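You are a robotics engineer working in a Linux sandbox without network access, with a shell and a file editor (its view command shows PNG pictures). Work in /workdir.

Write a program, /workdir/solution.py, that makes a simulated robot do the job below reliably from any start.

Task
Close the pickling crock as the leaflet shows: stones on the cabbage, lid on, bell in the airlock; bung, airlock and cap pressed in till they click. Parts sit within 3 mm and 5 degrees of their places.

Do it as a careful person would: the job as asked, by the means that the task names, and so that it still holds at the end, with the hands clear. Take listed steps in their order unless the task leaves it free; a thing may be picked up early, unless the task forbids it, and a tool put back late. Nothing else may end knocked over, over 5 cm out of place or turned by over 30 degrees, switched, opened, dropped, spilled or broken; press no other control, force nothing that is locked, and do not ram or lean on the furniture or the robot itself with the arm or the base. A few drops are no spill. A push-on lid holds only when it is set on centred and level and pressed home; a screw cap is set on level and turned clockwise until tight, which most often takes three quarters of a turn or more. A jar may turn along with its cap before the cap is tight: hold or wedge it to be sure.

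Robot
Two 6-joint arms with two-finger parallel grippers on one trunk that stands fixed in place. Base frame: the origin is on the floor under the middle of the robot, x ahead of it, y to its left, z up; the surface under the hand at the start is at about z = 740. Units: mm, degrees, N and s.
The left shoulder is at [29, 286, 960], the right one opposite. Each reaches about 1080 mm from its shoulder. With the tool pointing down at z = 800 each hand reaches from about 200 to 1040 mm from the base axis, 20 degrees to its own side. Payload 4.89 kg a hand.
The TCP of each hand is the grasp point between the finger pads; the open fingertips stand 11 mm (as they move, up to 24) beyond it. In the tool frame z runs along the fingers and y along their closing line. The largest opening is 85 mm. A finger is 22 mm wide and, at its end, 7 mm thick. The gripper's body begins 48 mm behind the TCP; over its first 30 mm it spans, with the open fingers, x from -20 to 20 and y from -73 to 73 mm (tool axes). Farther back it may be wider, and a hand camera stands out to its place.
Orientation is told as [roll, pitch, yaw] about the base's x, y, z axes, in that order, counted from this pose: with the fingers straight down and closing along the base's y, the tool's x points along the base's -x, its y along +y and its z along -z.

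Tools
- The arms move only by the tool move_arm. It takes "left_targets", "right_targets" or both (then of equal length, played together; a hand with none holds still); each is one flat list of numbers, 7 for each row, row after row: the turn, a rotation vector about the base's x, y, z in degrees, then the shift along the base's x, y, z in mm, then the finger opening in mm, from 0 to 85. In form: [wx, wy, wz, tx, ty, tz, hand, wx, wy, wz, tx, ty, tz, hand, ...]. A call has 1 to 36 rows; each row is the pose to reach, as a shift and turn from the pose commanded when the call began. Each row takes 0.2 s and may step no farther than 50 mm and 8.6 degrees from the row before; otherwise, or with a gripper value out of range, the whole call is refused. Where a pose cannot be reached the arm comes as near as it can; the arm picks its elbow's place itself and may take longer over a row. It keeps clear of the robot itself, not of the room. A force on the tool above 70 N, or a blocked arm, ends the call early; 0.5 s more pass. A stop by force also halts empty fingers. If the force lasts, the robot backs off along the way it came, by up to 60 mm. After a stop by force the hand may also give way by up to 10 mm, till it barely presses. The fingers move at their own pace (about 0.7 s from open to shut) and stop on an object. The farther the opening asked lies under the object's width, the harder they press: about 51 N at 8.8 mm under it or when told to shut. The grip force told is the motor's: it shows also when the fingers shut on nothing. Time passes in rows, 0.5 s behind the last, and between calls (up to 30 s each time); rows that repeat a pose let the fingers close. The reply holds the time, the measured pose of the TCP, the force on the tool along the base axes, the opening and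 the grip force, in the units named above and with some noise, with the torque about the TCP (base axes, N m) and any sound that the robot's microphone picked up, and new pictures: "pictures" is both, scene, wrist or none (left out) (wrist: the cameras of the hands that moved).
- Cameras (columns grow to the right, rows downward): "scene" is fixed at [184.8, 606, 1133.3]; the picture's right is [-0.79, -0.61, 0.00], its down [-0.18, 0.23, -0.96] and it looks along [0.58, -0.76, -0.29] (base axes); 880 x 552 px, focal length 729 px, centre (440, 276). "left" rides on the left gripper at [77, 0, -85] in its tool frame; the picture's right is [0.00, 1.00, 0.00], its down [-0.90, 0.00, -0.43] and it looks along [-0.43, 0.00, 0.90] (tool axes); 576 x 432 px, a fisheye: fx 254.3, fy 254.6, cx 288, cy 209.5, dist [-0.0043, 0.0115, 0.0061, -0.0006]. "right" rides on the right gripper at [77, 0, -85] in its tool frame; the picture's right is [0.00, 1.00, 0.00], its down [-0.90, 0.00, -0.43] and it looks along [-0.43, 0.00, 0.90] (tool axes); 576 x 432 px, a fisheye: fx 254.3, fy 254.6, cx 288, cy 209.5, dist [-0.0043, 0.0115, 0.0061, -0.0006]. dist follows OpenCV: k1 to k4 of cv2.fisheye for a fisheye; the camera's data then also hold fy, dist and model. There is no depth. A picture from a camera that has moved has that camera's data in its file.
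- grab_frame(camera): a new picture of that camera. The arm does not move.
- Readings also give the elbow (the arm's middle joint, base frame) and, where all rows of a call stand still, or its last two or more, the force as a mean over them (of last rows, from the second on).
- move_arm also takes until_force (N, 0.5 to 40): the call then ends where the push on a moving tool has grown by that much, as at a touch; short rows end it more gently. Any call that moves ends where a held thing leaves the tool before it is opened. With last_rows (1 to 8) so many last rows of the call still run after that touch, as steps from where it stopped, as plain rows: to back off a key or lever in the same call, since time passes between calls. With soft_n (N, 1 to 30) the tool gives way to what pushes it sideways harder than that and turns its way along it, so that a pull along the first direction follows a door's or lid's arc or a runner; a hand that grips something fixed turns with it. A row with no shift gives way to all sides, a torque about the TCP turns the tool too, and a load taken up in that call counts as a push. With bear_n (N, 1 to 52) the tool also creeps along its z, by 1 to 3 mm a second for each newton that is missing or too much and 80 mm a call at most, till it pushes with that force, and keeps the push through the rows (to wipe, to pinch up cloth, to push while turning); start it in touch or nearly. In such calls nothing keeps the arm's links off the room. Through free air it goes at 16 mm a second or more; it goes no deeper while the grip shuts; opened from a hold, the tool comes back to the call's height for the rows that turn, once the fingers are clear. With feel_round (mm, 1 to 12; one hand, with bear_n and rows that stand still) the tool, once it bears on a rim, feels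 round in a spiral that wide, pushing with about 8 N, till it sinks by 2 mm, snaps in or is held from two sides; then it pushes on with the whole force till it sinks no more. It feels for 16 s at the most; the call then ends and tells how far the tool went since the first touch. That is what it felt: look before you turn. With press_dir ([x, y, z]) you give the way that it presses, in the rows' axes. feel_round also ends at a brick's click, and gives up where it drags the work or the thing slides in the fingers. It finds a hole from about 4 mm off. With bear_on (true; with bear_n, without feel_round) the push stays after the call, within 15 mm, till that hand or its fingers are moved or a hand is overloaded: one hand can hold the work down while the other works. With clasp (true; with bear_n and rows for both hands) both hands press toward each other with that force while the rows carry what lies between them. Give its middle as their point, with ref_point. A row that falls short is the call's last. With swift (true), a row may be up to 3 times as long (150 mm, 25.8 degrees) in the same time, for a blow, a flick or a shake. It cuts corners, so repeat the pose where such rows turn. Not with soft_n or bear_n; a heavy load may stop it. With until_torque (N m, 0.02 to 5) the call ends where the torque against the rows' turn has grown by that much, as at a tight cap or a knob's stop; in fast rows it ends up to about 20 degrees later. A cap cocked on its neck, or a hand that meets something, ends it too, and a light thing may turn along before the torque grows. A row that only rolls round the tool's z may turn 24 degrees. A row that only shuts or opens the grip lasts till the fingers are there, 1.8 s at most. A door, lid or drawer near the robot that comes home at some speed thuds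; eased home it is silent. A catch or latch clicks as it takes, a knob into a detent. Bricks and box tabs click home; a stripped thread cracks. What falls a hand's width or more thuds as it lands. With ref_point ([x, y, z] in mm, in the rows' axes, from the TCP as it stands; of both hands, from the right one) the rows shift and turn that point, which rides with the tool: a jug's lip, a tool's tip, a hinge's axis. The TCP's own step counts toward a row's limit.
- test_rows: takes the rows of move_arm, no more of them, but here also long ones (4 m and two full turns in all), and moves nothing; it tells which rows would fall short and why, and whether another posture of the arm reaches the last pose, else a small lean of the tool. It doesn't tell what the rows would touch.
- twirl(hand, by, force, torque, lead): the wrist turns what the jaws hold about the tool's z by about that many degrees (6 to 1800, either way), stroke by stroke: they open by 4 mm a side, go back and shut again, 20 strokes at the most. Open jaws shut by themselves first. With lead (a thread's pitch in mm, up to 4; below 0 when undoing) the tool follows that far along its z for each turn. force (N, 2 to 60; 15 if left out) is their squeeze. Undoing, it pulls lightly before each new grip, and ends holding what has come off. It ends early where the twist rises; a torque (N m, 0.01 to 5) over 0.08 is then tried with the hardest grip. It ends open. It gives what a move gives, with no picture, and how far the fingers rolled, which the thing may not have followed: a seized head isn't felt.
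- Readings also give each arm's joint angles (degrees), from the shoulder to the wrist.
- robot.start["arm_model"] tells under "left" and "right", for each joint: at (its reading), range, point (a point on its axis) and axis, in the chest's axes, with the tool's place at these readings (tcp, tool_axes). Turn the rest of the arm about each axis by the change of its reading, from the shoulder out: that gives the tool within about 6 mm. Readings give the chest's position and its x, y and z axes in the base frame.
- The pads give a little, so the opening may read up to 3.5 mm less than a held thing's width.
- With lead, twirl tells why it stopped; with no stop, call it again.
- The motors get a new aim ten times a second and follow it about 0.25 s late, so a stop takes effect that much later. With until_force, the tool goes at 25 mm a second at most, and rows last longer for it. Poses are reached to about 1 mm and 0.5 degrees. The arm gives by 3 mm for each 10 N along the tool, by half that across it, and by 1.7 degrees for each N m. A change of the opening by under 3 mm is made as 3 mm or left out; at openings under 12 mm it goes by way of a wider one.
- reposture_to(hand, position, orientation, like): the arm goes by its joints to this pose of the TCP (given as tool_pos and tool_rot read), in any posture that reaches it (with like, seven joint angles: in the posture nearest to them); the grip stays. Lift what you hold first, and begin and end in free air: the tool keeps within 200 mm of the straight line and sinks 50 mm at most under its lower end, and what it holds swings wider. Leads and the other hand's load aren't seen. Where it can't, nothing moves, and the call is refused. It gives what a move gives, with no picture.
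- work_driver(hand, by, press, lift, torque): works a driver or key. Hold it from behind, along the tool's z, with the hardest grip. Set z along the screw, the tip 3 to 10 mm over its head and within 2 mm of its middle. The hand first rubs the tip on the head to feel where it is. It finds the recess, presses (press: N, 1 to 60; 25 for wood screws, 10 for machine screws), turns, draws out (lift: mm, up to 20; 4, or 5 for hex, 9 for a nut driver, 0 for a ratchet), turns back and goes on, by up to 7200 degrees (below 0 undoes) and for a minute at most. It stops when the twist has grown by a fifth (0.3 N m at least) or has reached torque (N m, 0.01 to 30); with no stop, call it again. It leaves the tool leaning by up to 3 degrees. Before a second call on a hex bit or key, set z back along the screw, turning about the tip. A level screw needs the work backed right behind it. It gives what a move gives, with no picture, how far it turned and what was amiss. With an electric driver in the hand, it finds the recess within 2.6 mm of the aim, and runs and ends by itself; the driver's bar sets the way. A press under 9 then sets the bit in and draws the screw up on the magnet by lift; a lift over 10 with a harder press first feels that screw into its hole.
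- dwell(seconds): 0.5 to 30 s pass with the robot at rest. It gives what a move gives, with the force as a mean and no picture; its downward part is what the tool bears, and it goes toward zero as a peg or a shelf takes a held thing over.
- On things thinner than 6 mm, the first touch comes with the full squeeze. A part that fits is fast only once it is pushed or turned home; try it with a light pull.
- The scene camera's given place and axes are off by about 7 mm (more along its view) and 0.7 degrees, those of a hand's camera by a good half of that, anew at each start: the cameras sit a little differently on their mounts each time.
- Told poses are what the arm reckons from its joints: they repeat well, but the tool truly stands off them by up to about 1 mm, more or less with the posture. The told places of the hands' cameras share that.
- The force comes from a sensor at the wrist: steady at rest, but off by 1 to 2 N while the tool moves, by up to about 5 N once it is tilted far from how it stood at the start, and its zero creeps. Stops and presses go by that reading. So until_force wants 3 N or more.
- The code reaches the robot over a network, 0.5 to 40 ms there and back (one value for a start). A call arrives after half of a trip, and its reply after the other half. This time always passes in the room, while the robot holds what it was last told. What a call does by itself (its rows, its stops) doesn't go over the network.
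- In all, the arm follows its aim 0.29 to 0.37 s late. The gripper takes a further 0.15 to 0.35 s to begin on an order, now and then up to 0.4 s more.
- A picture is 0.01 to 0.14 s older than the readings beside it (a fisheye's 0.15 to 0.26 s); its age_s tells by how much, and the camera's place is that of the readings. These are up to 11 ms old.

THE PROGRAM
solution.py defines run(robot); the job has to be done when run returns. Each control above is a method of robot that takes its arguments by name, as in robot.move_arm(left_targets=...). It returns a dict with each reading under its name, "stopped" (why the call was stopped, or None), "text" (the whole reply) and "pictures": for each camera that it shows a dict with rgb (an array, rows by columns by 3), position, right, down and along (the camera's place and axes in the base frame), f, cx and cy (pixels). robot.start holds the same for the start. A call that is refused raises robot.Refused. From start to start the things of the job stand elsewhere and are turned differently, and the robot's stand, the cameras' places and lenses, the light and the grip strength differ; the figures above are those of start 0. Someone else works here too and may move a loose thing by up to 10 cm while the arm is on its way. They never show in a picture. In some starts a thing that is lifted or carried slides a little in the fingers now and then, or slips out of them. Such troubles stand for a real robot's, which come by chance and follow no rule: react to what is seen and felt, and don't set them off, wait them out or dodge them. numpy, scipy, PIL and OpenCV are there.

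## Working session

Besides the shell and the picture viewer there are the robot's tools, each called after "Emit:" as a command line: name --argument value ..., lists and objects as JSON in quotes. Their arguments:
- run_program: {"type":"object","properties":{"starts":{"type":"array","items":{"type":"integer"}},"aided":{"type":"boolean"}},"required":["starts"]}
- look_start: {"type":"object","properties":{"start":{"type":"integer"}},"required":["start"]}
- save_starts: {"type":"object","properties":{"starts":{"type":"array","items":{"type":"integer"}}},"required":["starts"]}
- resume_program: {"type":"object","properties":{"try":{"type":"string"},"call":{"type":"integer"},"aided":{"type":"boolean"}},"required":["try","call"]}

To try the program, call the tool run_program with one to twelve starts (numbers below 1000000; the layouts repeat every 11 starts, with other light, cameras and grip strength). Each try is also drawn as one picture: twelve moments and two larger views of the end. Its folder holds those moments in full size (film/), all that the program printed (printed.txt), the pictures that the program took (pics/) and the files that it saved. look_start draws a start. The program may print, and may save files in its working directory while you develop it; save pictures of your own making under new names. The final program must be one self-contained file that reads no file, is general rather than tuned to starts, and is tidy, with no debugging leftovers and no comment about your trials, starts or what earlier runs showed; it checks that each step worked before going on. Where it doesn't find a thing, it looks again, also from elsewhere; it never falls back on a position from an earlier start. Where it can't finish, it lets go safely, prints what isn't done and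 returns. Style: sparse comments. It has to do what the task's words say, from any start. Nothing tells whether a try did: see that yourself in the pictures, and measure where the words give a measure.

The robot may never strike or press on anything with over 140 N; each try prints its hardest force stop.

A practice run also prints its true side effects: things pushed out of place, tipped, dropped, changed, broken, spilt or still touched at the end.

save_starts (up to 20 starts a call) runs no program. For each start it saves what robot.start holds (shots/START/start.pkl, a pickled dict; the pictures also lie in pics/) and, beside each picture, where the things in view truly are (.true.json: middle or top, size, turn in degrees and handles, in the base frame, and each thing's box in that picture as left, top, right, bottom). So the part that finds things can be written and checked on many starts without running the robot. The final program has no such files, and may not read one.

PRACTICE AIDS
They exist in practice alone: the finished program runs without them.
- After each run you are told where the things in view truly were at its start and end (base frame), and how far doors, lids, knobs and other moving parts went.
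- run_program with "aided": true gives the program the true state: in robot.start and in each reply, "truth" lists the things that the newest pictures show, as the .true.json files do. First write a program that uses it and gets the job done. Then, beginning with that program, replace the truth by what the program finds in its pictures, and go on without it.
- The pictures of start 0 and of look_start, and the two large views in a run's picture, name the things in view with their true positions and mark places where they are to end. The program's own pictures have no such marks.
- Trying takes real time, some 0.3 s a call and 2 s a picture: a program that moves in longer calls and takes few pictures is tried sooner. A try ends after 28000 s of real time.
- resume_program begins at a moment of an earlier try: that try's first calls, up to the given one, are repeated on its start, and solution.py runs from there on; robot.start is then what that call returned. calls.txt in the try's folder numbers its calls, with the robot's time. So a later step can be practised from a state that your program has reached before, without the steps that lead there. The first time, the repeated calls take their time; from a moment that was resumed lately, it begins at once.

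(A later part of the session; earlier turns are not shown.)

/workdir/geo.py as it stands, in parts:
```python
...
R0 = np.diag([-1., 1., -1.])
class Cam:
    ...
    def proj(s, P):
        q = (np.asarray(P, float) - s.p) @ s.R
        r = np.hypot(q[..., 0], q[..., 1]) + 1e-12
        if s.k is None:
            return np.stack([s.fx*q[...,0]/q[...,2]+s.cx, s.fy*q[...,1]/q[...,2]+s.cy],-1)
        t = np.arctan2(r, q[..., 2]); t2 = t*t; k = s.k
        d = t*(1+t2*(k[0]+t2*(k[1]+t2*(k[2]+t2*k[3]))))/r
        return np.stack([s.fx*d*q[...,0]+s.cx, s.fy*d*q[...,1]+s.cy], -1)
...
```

View /workdir/v/m0.png

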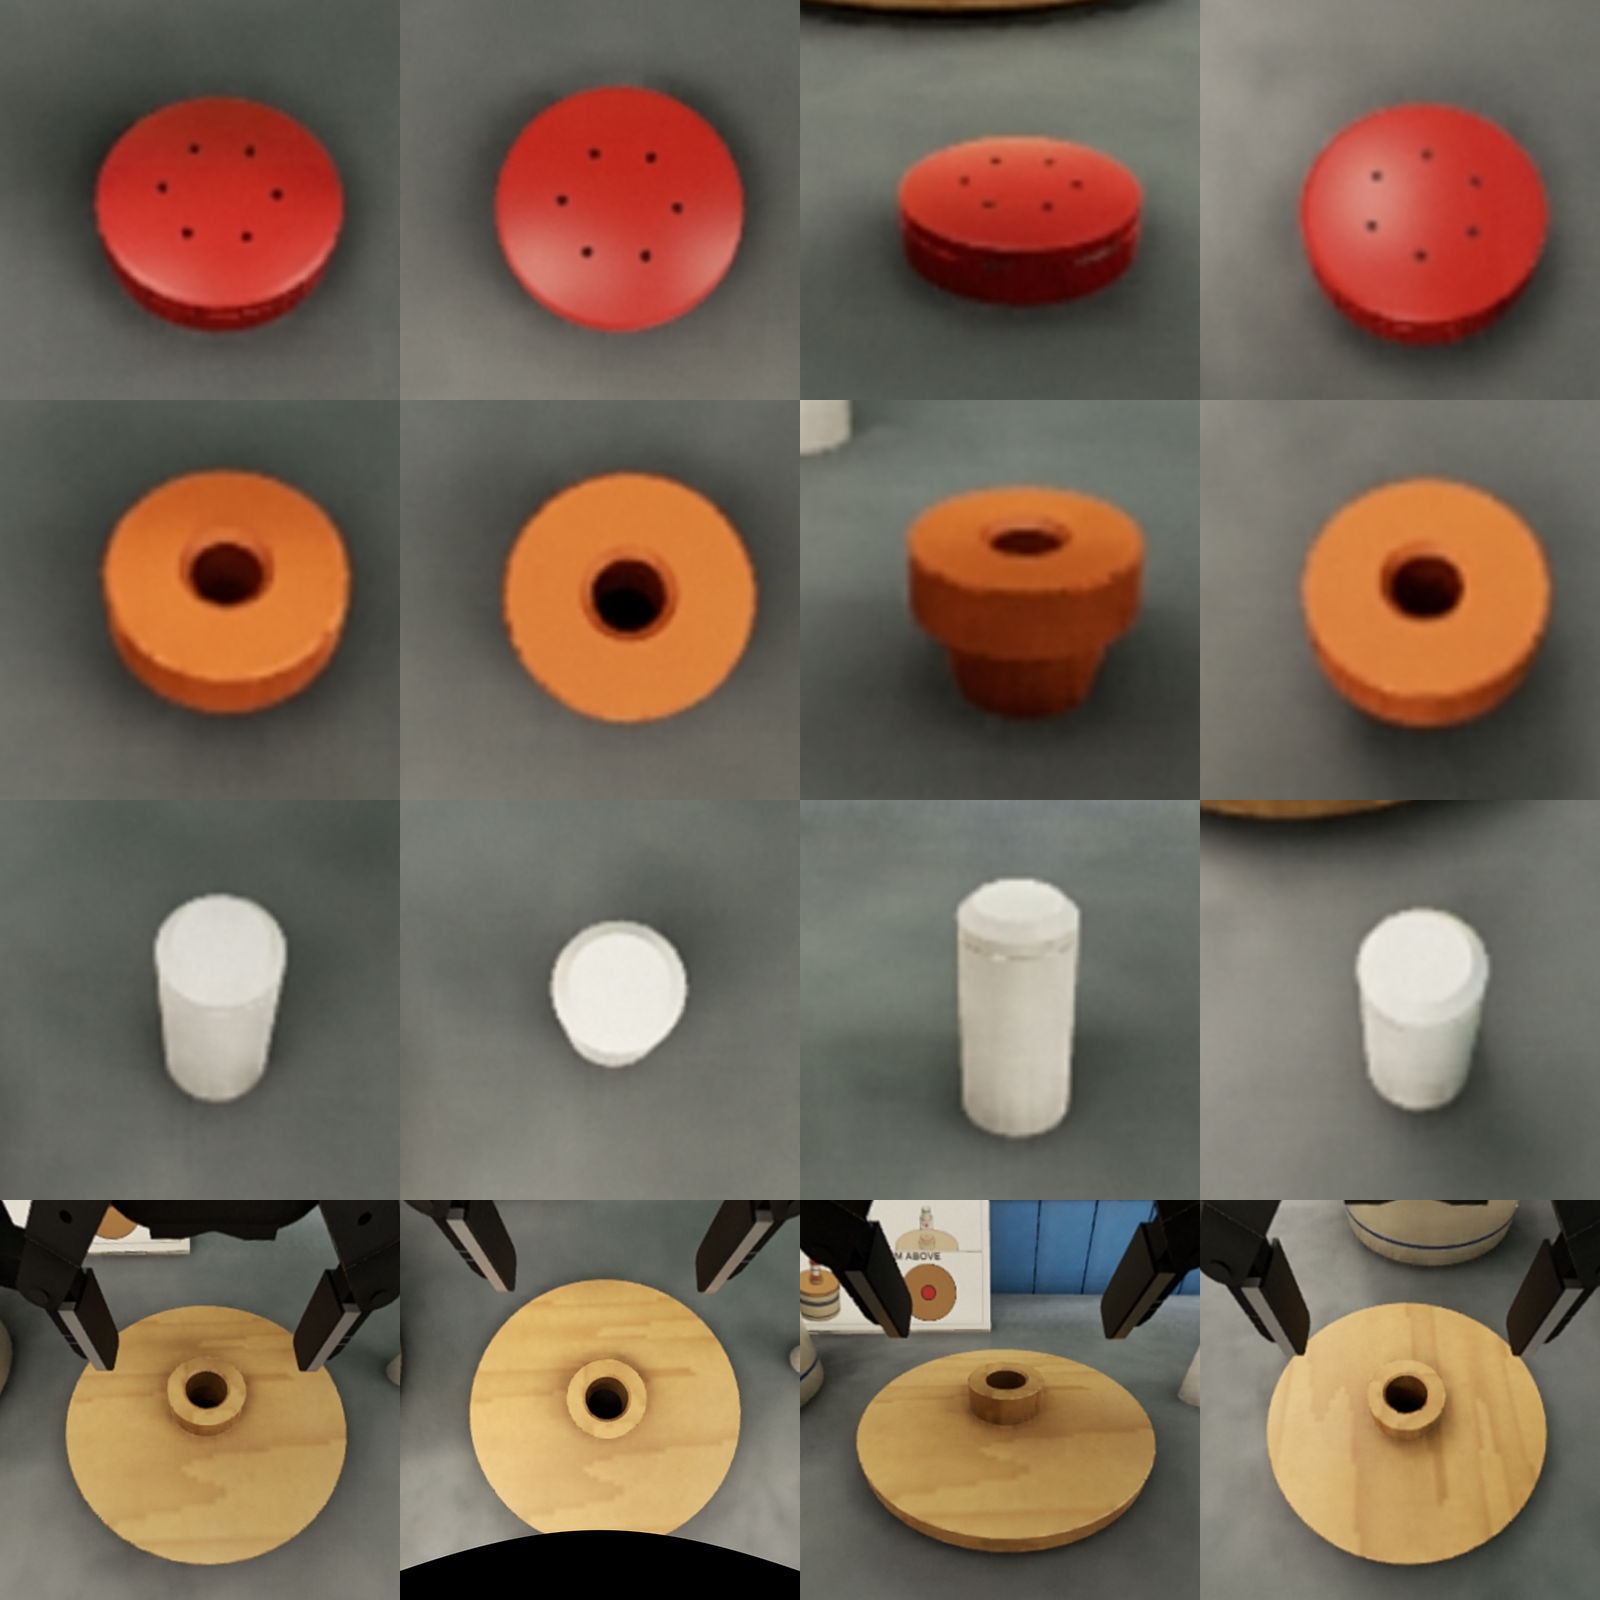

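View /workdir/v/m1.png

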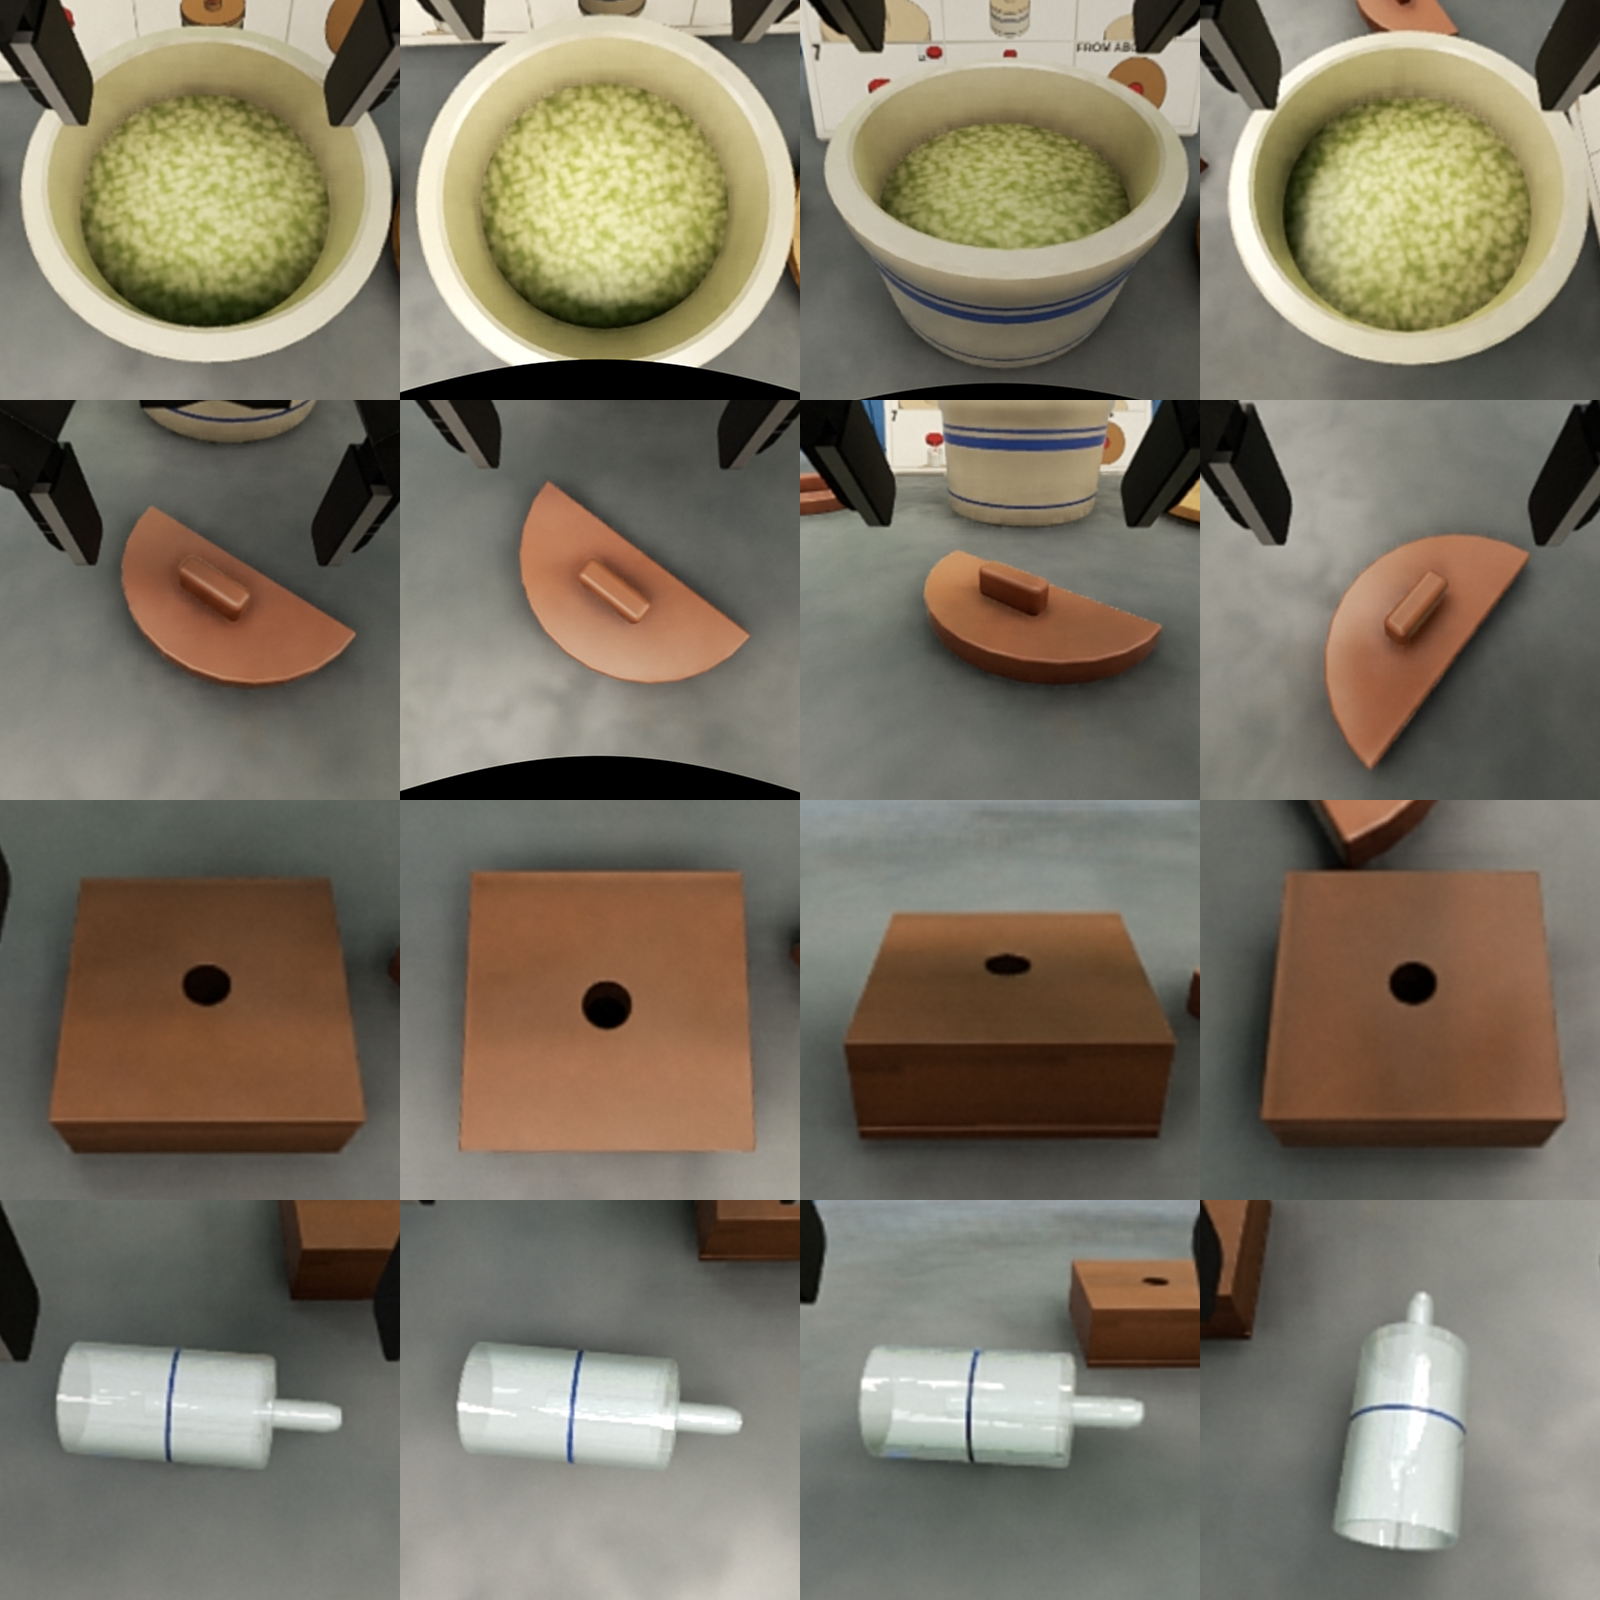

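Emit:
save_starts --starts '[20,21,22,23,24,25,26,27,28,29,30,31,32,33,34,35,36,37,38,39]'

```text
shots/20: start.pkl, pics/000_scene.true.json, pics/000_right.true.json, pics/000_left.true.json
shots/21: start.pkl, pics/000_scene.true.json, pics/000_right.true.json, pics/000_left.true.json
shots/22: start.pkl, pics/000_scene.true.json, pics/000_right.true.json, pics/000_left.true.json
shots/23: start.pkl, pics/000_scene.true.json, pics/000_right.true.json, pics/000_left.true.json
shots/24: start.pkl, pics/000_scene.true.json, pics/000_right.true.json, pics/000_left.true.json
shots/25: start.pkl, pics/000_scene.true.json, pics/000_right.true.json, pics/000_left.true.json
shots/26: start.pkl, pics/000_scene.true.json, pics/000_right.true.json, pics/000_left.true.json
shots/27: start.pkl, pics/000_scene.true.json, pics/000_right.true.json, pics/000_left.true.json
shots/28: start.pkl, pics/000_scene.true.json, pics/000_right.true.json, pics/000_left.true.json
shots/29: start.pkl, pics/000_scene.true.json, pics/000_right.true.json, pics/000_left.true.json
shots/30: start.pkl, pics/000_scene.true.json, pics/000_right.true.json, pics/000_left.true.json
shots/31: start.pkl, pics/000_scene.true.json, pics/000_right.true.json, pics/000_left.true.json
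shots/32: start.pkl, pics/000_scene.true.json, pics/000_right.true.json, pics/000_left.true.json
shots/33: start.pkl, pics/000_scene.true.json, pics/000_right.true.json, pics/000_left.true.json
shots/34: start.pkl, pics/000_scene.true.json, pics/000_right.true.json, pics/000_left.true.json
shots/35: start.pkl, pics/000_scene.true.json, pics/000_right.true.json, pics/000_left.true.json
shots/36: start.pkl, pics/000_scene.true.json, pics/000_right.true.json, pics/000_left.true.json
shots/37: start.pkl, pics/000_scene.true.json, pics/000_right.true.json, pics/000_left.true.json
shots/38: start.pkl, pics/000_scene.true.json, pics/000_right.true.json, pics/000_left.true.json
shots/39: start.pkl, pics/000_scene.true.json, pics/000_right.true.json, pics/000_left.true.json
```

Emit:
save_starts --starts '[40,41,42,43,44,45,46,47,48,49,50,51,52,53,54,55,56,57,58,59]'

```text
shots/40: start.pkl, pics/000_scene.true.json, pics/000_right.true.json, pics/000_left.true.json
shots/41: start.pkl, pics/000_scene.true.json, pics/000_right.true.json, pics/000_left.true.json
shots/42: start.pkl, pics/000_scene.true.json, pics/000_right.true.json, pics/000_left.true.json
shots/43: start.pkl, pics/000_scene.true.json, pics/000_right.true.json, pics/000_left.true.json
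shots/44: start.pkl, pics/000_scene.true.json, pics/000_right.true.json, pics/000_left.true.json
shots/45: start.pkl, pics/000_scene.true.json, pics/000_right.true.json, pics/000_left.true.json
shots/46: start.pkl, pics/000_scene.true.json, pics/000_right.true.json, pics/000_left.true.json
shots/47: start.pkl, pics/000_scene.true.json, pics/000_right.true.json, pics/000_left.true.json
shots/48: start.pkl, pics/000_scene.true.json, pics/000_right.true.json, pics/000_left.true.json
shots/49: start.pkl, pics/000_scene.true.json, pics/000_right.true.json, pics/000_left.true.json
shots/50: start.pkl, pics/000_scene.true.json, pics/000_right.true.json, pics/000_left.true.json
shots/51: start.pkl, pics/000_scene.true.json, pics/000_right.true.json, pics/000_left.true.json
shots/52: start.pkl, pics/000_scene.true.json, pics/000_right.true.json, pics/000_left.true.json
shots/53: start.pkl, pics/000_scene.true.json, pics/000_right.true.json, pics/000_left.true.json
shots/54: start.pkl, pics/000_scene.true.json, pics/000_right.true.json, pics/000_left.true.json
shots/55: start.pkl, pics/000_scene.true.json, pics/000_right.true.json, pics/000_left.true.json
shots/56: start.pkl, pics/000_scene.true.json, pics/000_right.true.json, pics/000_left.true.json
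shots/57: start.pkl, pics/000_scene.true.json, pics/000_right.true.json, pics/000_left.true.json
shots/58: start.pkl, pics/000_scene.true.json, pics/000_right.true.json, pics/000_left.true.json
shots/59: start.pkl, pics/000_scene.true.json, pics/000_right.true.json, pics/000_left.true.json
```

Emit:
save_starts --starts '[60,61,62,63,64,65,66,67,68,69,70,71,72,73,74,75,76,77,78,79]'

```text
shots/60: start.pkl, pics/000_scene.true.json, pics/000_right.true.json, pics/000_left.true.json
shots/61: start.pkl, pics/000_scene.true.json, pics/000_right.true.json, pics/000_left.true.json
shots/62: start.pkl, pics/000_scene.true.json, pics/000_right.true.json, pics/000_left.true.json
shots/63: start.pkl, pics/000_scene.true.json, pics/000_right.true.json, pics/000_left.true.json
shots/64: start.pkl, pics/000_scene.true.json, pics/000_right.true.json, pics/000_left.true.json
shots/65: start.pkl, pics/000_scene.true.json, pics/000_right.true.json, pics/000_left.true.json
shots/66: start.pkl, pics/000_scene.true.json, pics/000_right.true.json, pics/000_left.true.json
shots/67: start.pkl, pics/000_scene.true.json, pics/000_right.true.json, pics/000_left.true.json
shots/68: start.pkl, pics/000_scene.true.json, pics/000_right.true.json, pics/000_left.true.json
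shots/69: start.pkl, pics/000_scene.true.json, pics/000_right.true.json, pics/000_left.true.json
shots/70: start.pkl, pics/000_scene.true.json, pics/000_right.true.json, pics/000_left.true.json
shots/71: start.pkl, pics/000_scene.true.json, pics/000_right.true.json, pics/000_left.true.json
shots/72: start.pkl, pics/000_scene.true.json, pics/000_right.true.json, pics/000_left.true.json
shots/73: start.pkl, pics/000_scene.true.json, pics/000_right.true.json, pics/000_left.true.json
shots/74: start.pkl, pics/000_scene.true.json, pics/000_right.true.json, pics/000_left.true.json
shots/75: start.pkl, pics/000_scene.true.json, pics/000_right.true.json, pics/000_left.true.json
shots/76: start.pkl, pics/000_scene.true.json, pics/000_right.true.json, pics/000_left.true.json
shots/77: start.pkl, pics/000_scene.true.json, pics/000_right.true.json, pics/000_left.true.json
shots/78: start.pkl, pics/000_scene.true.json, pics/000_right.true.json, pics/000_left.true.json
shots/79: start.pkl, pics/000_scene.true.json, pics/000_right.true.json, pics/000_left.true.json
```

```bash
cd /workdir; df -h . | tail -1; python3 -c "
from geo import *
import json
res=[]
X,Y=np.meshgrid(np.arange(1150,350,-2.5),np.arange(500,-800,-2.5),indexing='ij')
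P=np.stack([X,Y,X*0+740],-1)
ims={}
for s in range(80):
    d=pickle.load(open(f'shots/{s}/start.pkl','rb'))['pictures']
    o=[]
    for h in ['left','right']:
        c=Cam(d[h]); uv=c.proj(P).astype(np.float32); o.append(cv2.remap(c.rgb,uv[...,0],uv[...,1],cv2.INTER_LINEAR))
    im=np.where((Y>-50)[...,None],o[0],o[1]); ims[s]=im
    m=(X>450)&(X<900)&(Y<380)&(Y>-700)
    g=im[m].min(1)
    res.append((round((g>200).mean(),3),s,np.median(im[m],0), d['left']['f'],d['right']['f']))
res.sort(key=lambda r:-r[0])
print([(r[1],float(r[0])) for r in res[:24]])
print(np.array([r[2] for r in res]).min(0),np.array([r[2] for r in res]).max(0)); print(sorted(set(r[3] for r in res))[::8])
sel=[r[1] for r in res[:12]]
for s in sel: cv2.putText(ims[s],str(s),(5,30),0,1,(255,0,255),2)
m=np.vstack([np.hstack([ims[s] for s in sel[3*i:3*i+3]]) for i in range(4)])
cv2.imwrite('v/a.png',m[...,::-1])
"
```

```text
/dev/vda        252G  1.8G   80G   3% /
[(60, 0.045), (64, 0.027), (16, 0.012), (42, 0.012), (12, 0.011), (31, 0.01), (59, 0.01), (8, 0.009), (11, 0.008), (15, 0.008), (63, 0.008), (48, 0.007), (49, 0.007), (5, 0.006), (27, 0.006), (45, 0.006), (20, 0.005), (39, 0.005), (41, 0.005), (68, 0.005), (74, 0.005), (9, 0.004), (13, 0.004), (24, 0.004)]
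[86. 88. 74.] [183. 167. 139.]
[254.3]
```

View /workdir/v/a.png

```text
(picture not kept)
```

```bash
cd /workdir; ls; ls runs; python3 -c "
from geo import *
L=pickle.load(open('runs/003_start0/log.pkl','rb'))
for tag,h,r,last in L[::3]:
    c=Cam(r['pictures'][h])
    p=np.array(last[h+'_tool_pos']); R=Rot.from_euler('xyz',last[h+'_tool_rot'],degrees=True).as_matrix()@R0
    print(h,(R.T@(c.p-p)).round(2), Rot.from_matrix(R.T@c.R).as_rotvec(degrees=True).round(2), r['pictures'][h]['age_s'])
for s in range(1,6):
    d=pickle.load(open(f'shots/{s}/start.pkl','rb'))
    for h in ['left','right']:
        c=Cam(d['pictures'][h])
        p=np.array(d[h+'_tool_pos']); R=Rot.from_euler('xyz',d[h+'_tool_rot'],degrees=True).as_matrix()@R0
        print(s,h,(R.T@(c.p-p)).round(2), Rot.from_matrix(R.T@c.R).as_rotvec(degrees=True).round(2),c.cx,c.cy,c.fx,c.k)
"
```

```text
geo.py
pics
runs
shots
solution.py
start0
v
002_start6
003_start0
right [ 75.59   0.1  -83.94] [-19.96 -20.13  88.35] 0.232
right [ 76.69  -1.21 -83.73] [-19.94 -19.92  88.36] 0.254
right [ 76.27  -0.   -83.3 ] [-19.9  -20.04  88.28] 0.256
right [ 75.99   0.1  -84.34] [-19.88 -20.06  88.35] 0.246
right [ 7.565e+01  3.000e-02 -8.417e+01] [-19.88 -20.03  88.35] 0.227
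right [ 76.86  -1.06 -84.07] [-19.91 -19.96  88.42] 0.239
right [ 76.55  -0.16 -83.4 ] [-19.94 -20.08  88.29] 0.25
right [ 75.85  -0.18 -83.87] [-19.95 -20.06  88.36] 0.246
left [ 77.75   0.7  -84.36] [-19.95 -20.15  88.3 ] 0.208
left [ 77.15  -0.91 -84.76] [-20.07 -20.04  88.37] 0.197
left [ 77.57   0.56 -85.09] [-19.87 -20.11  88.3 ] 0.207
1 left [ 77.2   -1.05 -84.7 ] [-20.02 -19.84  88.45] 288.0 209.5 254.3 [-0.0043  0.0115  0.0061 -0.0006]
1 right [ 76.7    0.93 -83.9 ] [-20.05 -19.93  88.37] 288.0 209.5 254.3 [-0.0043  0.0115  0.0061 -0.0006]
2 left [ 76.3   0.9 -84.8] [-20.14 -19.97  88.36] 288.0 209.5 254.3 [-0.0043  0.0115  0.0061 -0.0006]
2 right [ 77.1  -1.5 -83.6] [-20.09 -19.92  88.37] 288.0 209.5 254.3 [-0.0043  0.0115  0.0061 -0.0006]
3 left [ 76.61   1.35 -84.6 ] [-19.87 -20.07  88.41] 288.0 209.5 254.3 [-0.0043  0.0115  0.0061 -0.0006]
3 right [ 76.3  -1.2 -83.9] [-19.9  -20.09  88.45] 288.0 209.5 254.3 [-0.0043  0.0115  0.0061 -0.0006]
4 left [ 77.1   -0.57 -84.4 ] [-19.97 -19.99  88.46] 288.0 209.5 254.3 [-0.0043  0.0115  0.0061 -0.0006]
4 right [ 76.8   1.1 -83.8] [-20.04 -20.    88.39] 288.0 209.5 254.3 [-0.0043  0.0115  0.0061 -0.0006]
5 left [ 75.95  -0.4  -84.47] [-20.06 -20.1   88.42] 288.0 209.5 254.3 [-0.0043  0.0115  0.0061 -0.0006]
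5 right [ 7.77e+01 -6.00e-02 -8.44e+01] [-20.02 -20.07  88.37] 288.0 209.5 254.3 [-0.0043  0.0115  0.0061 -0.0006]
```

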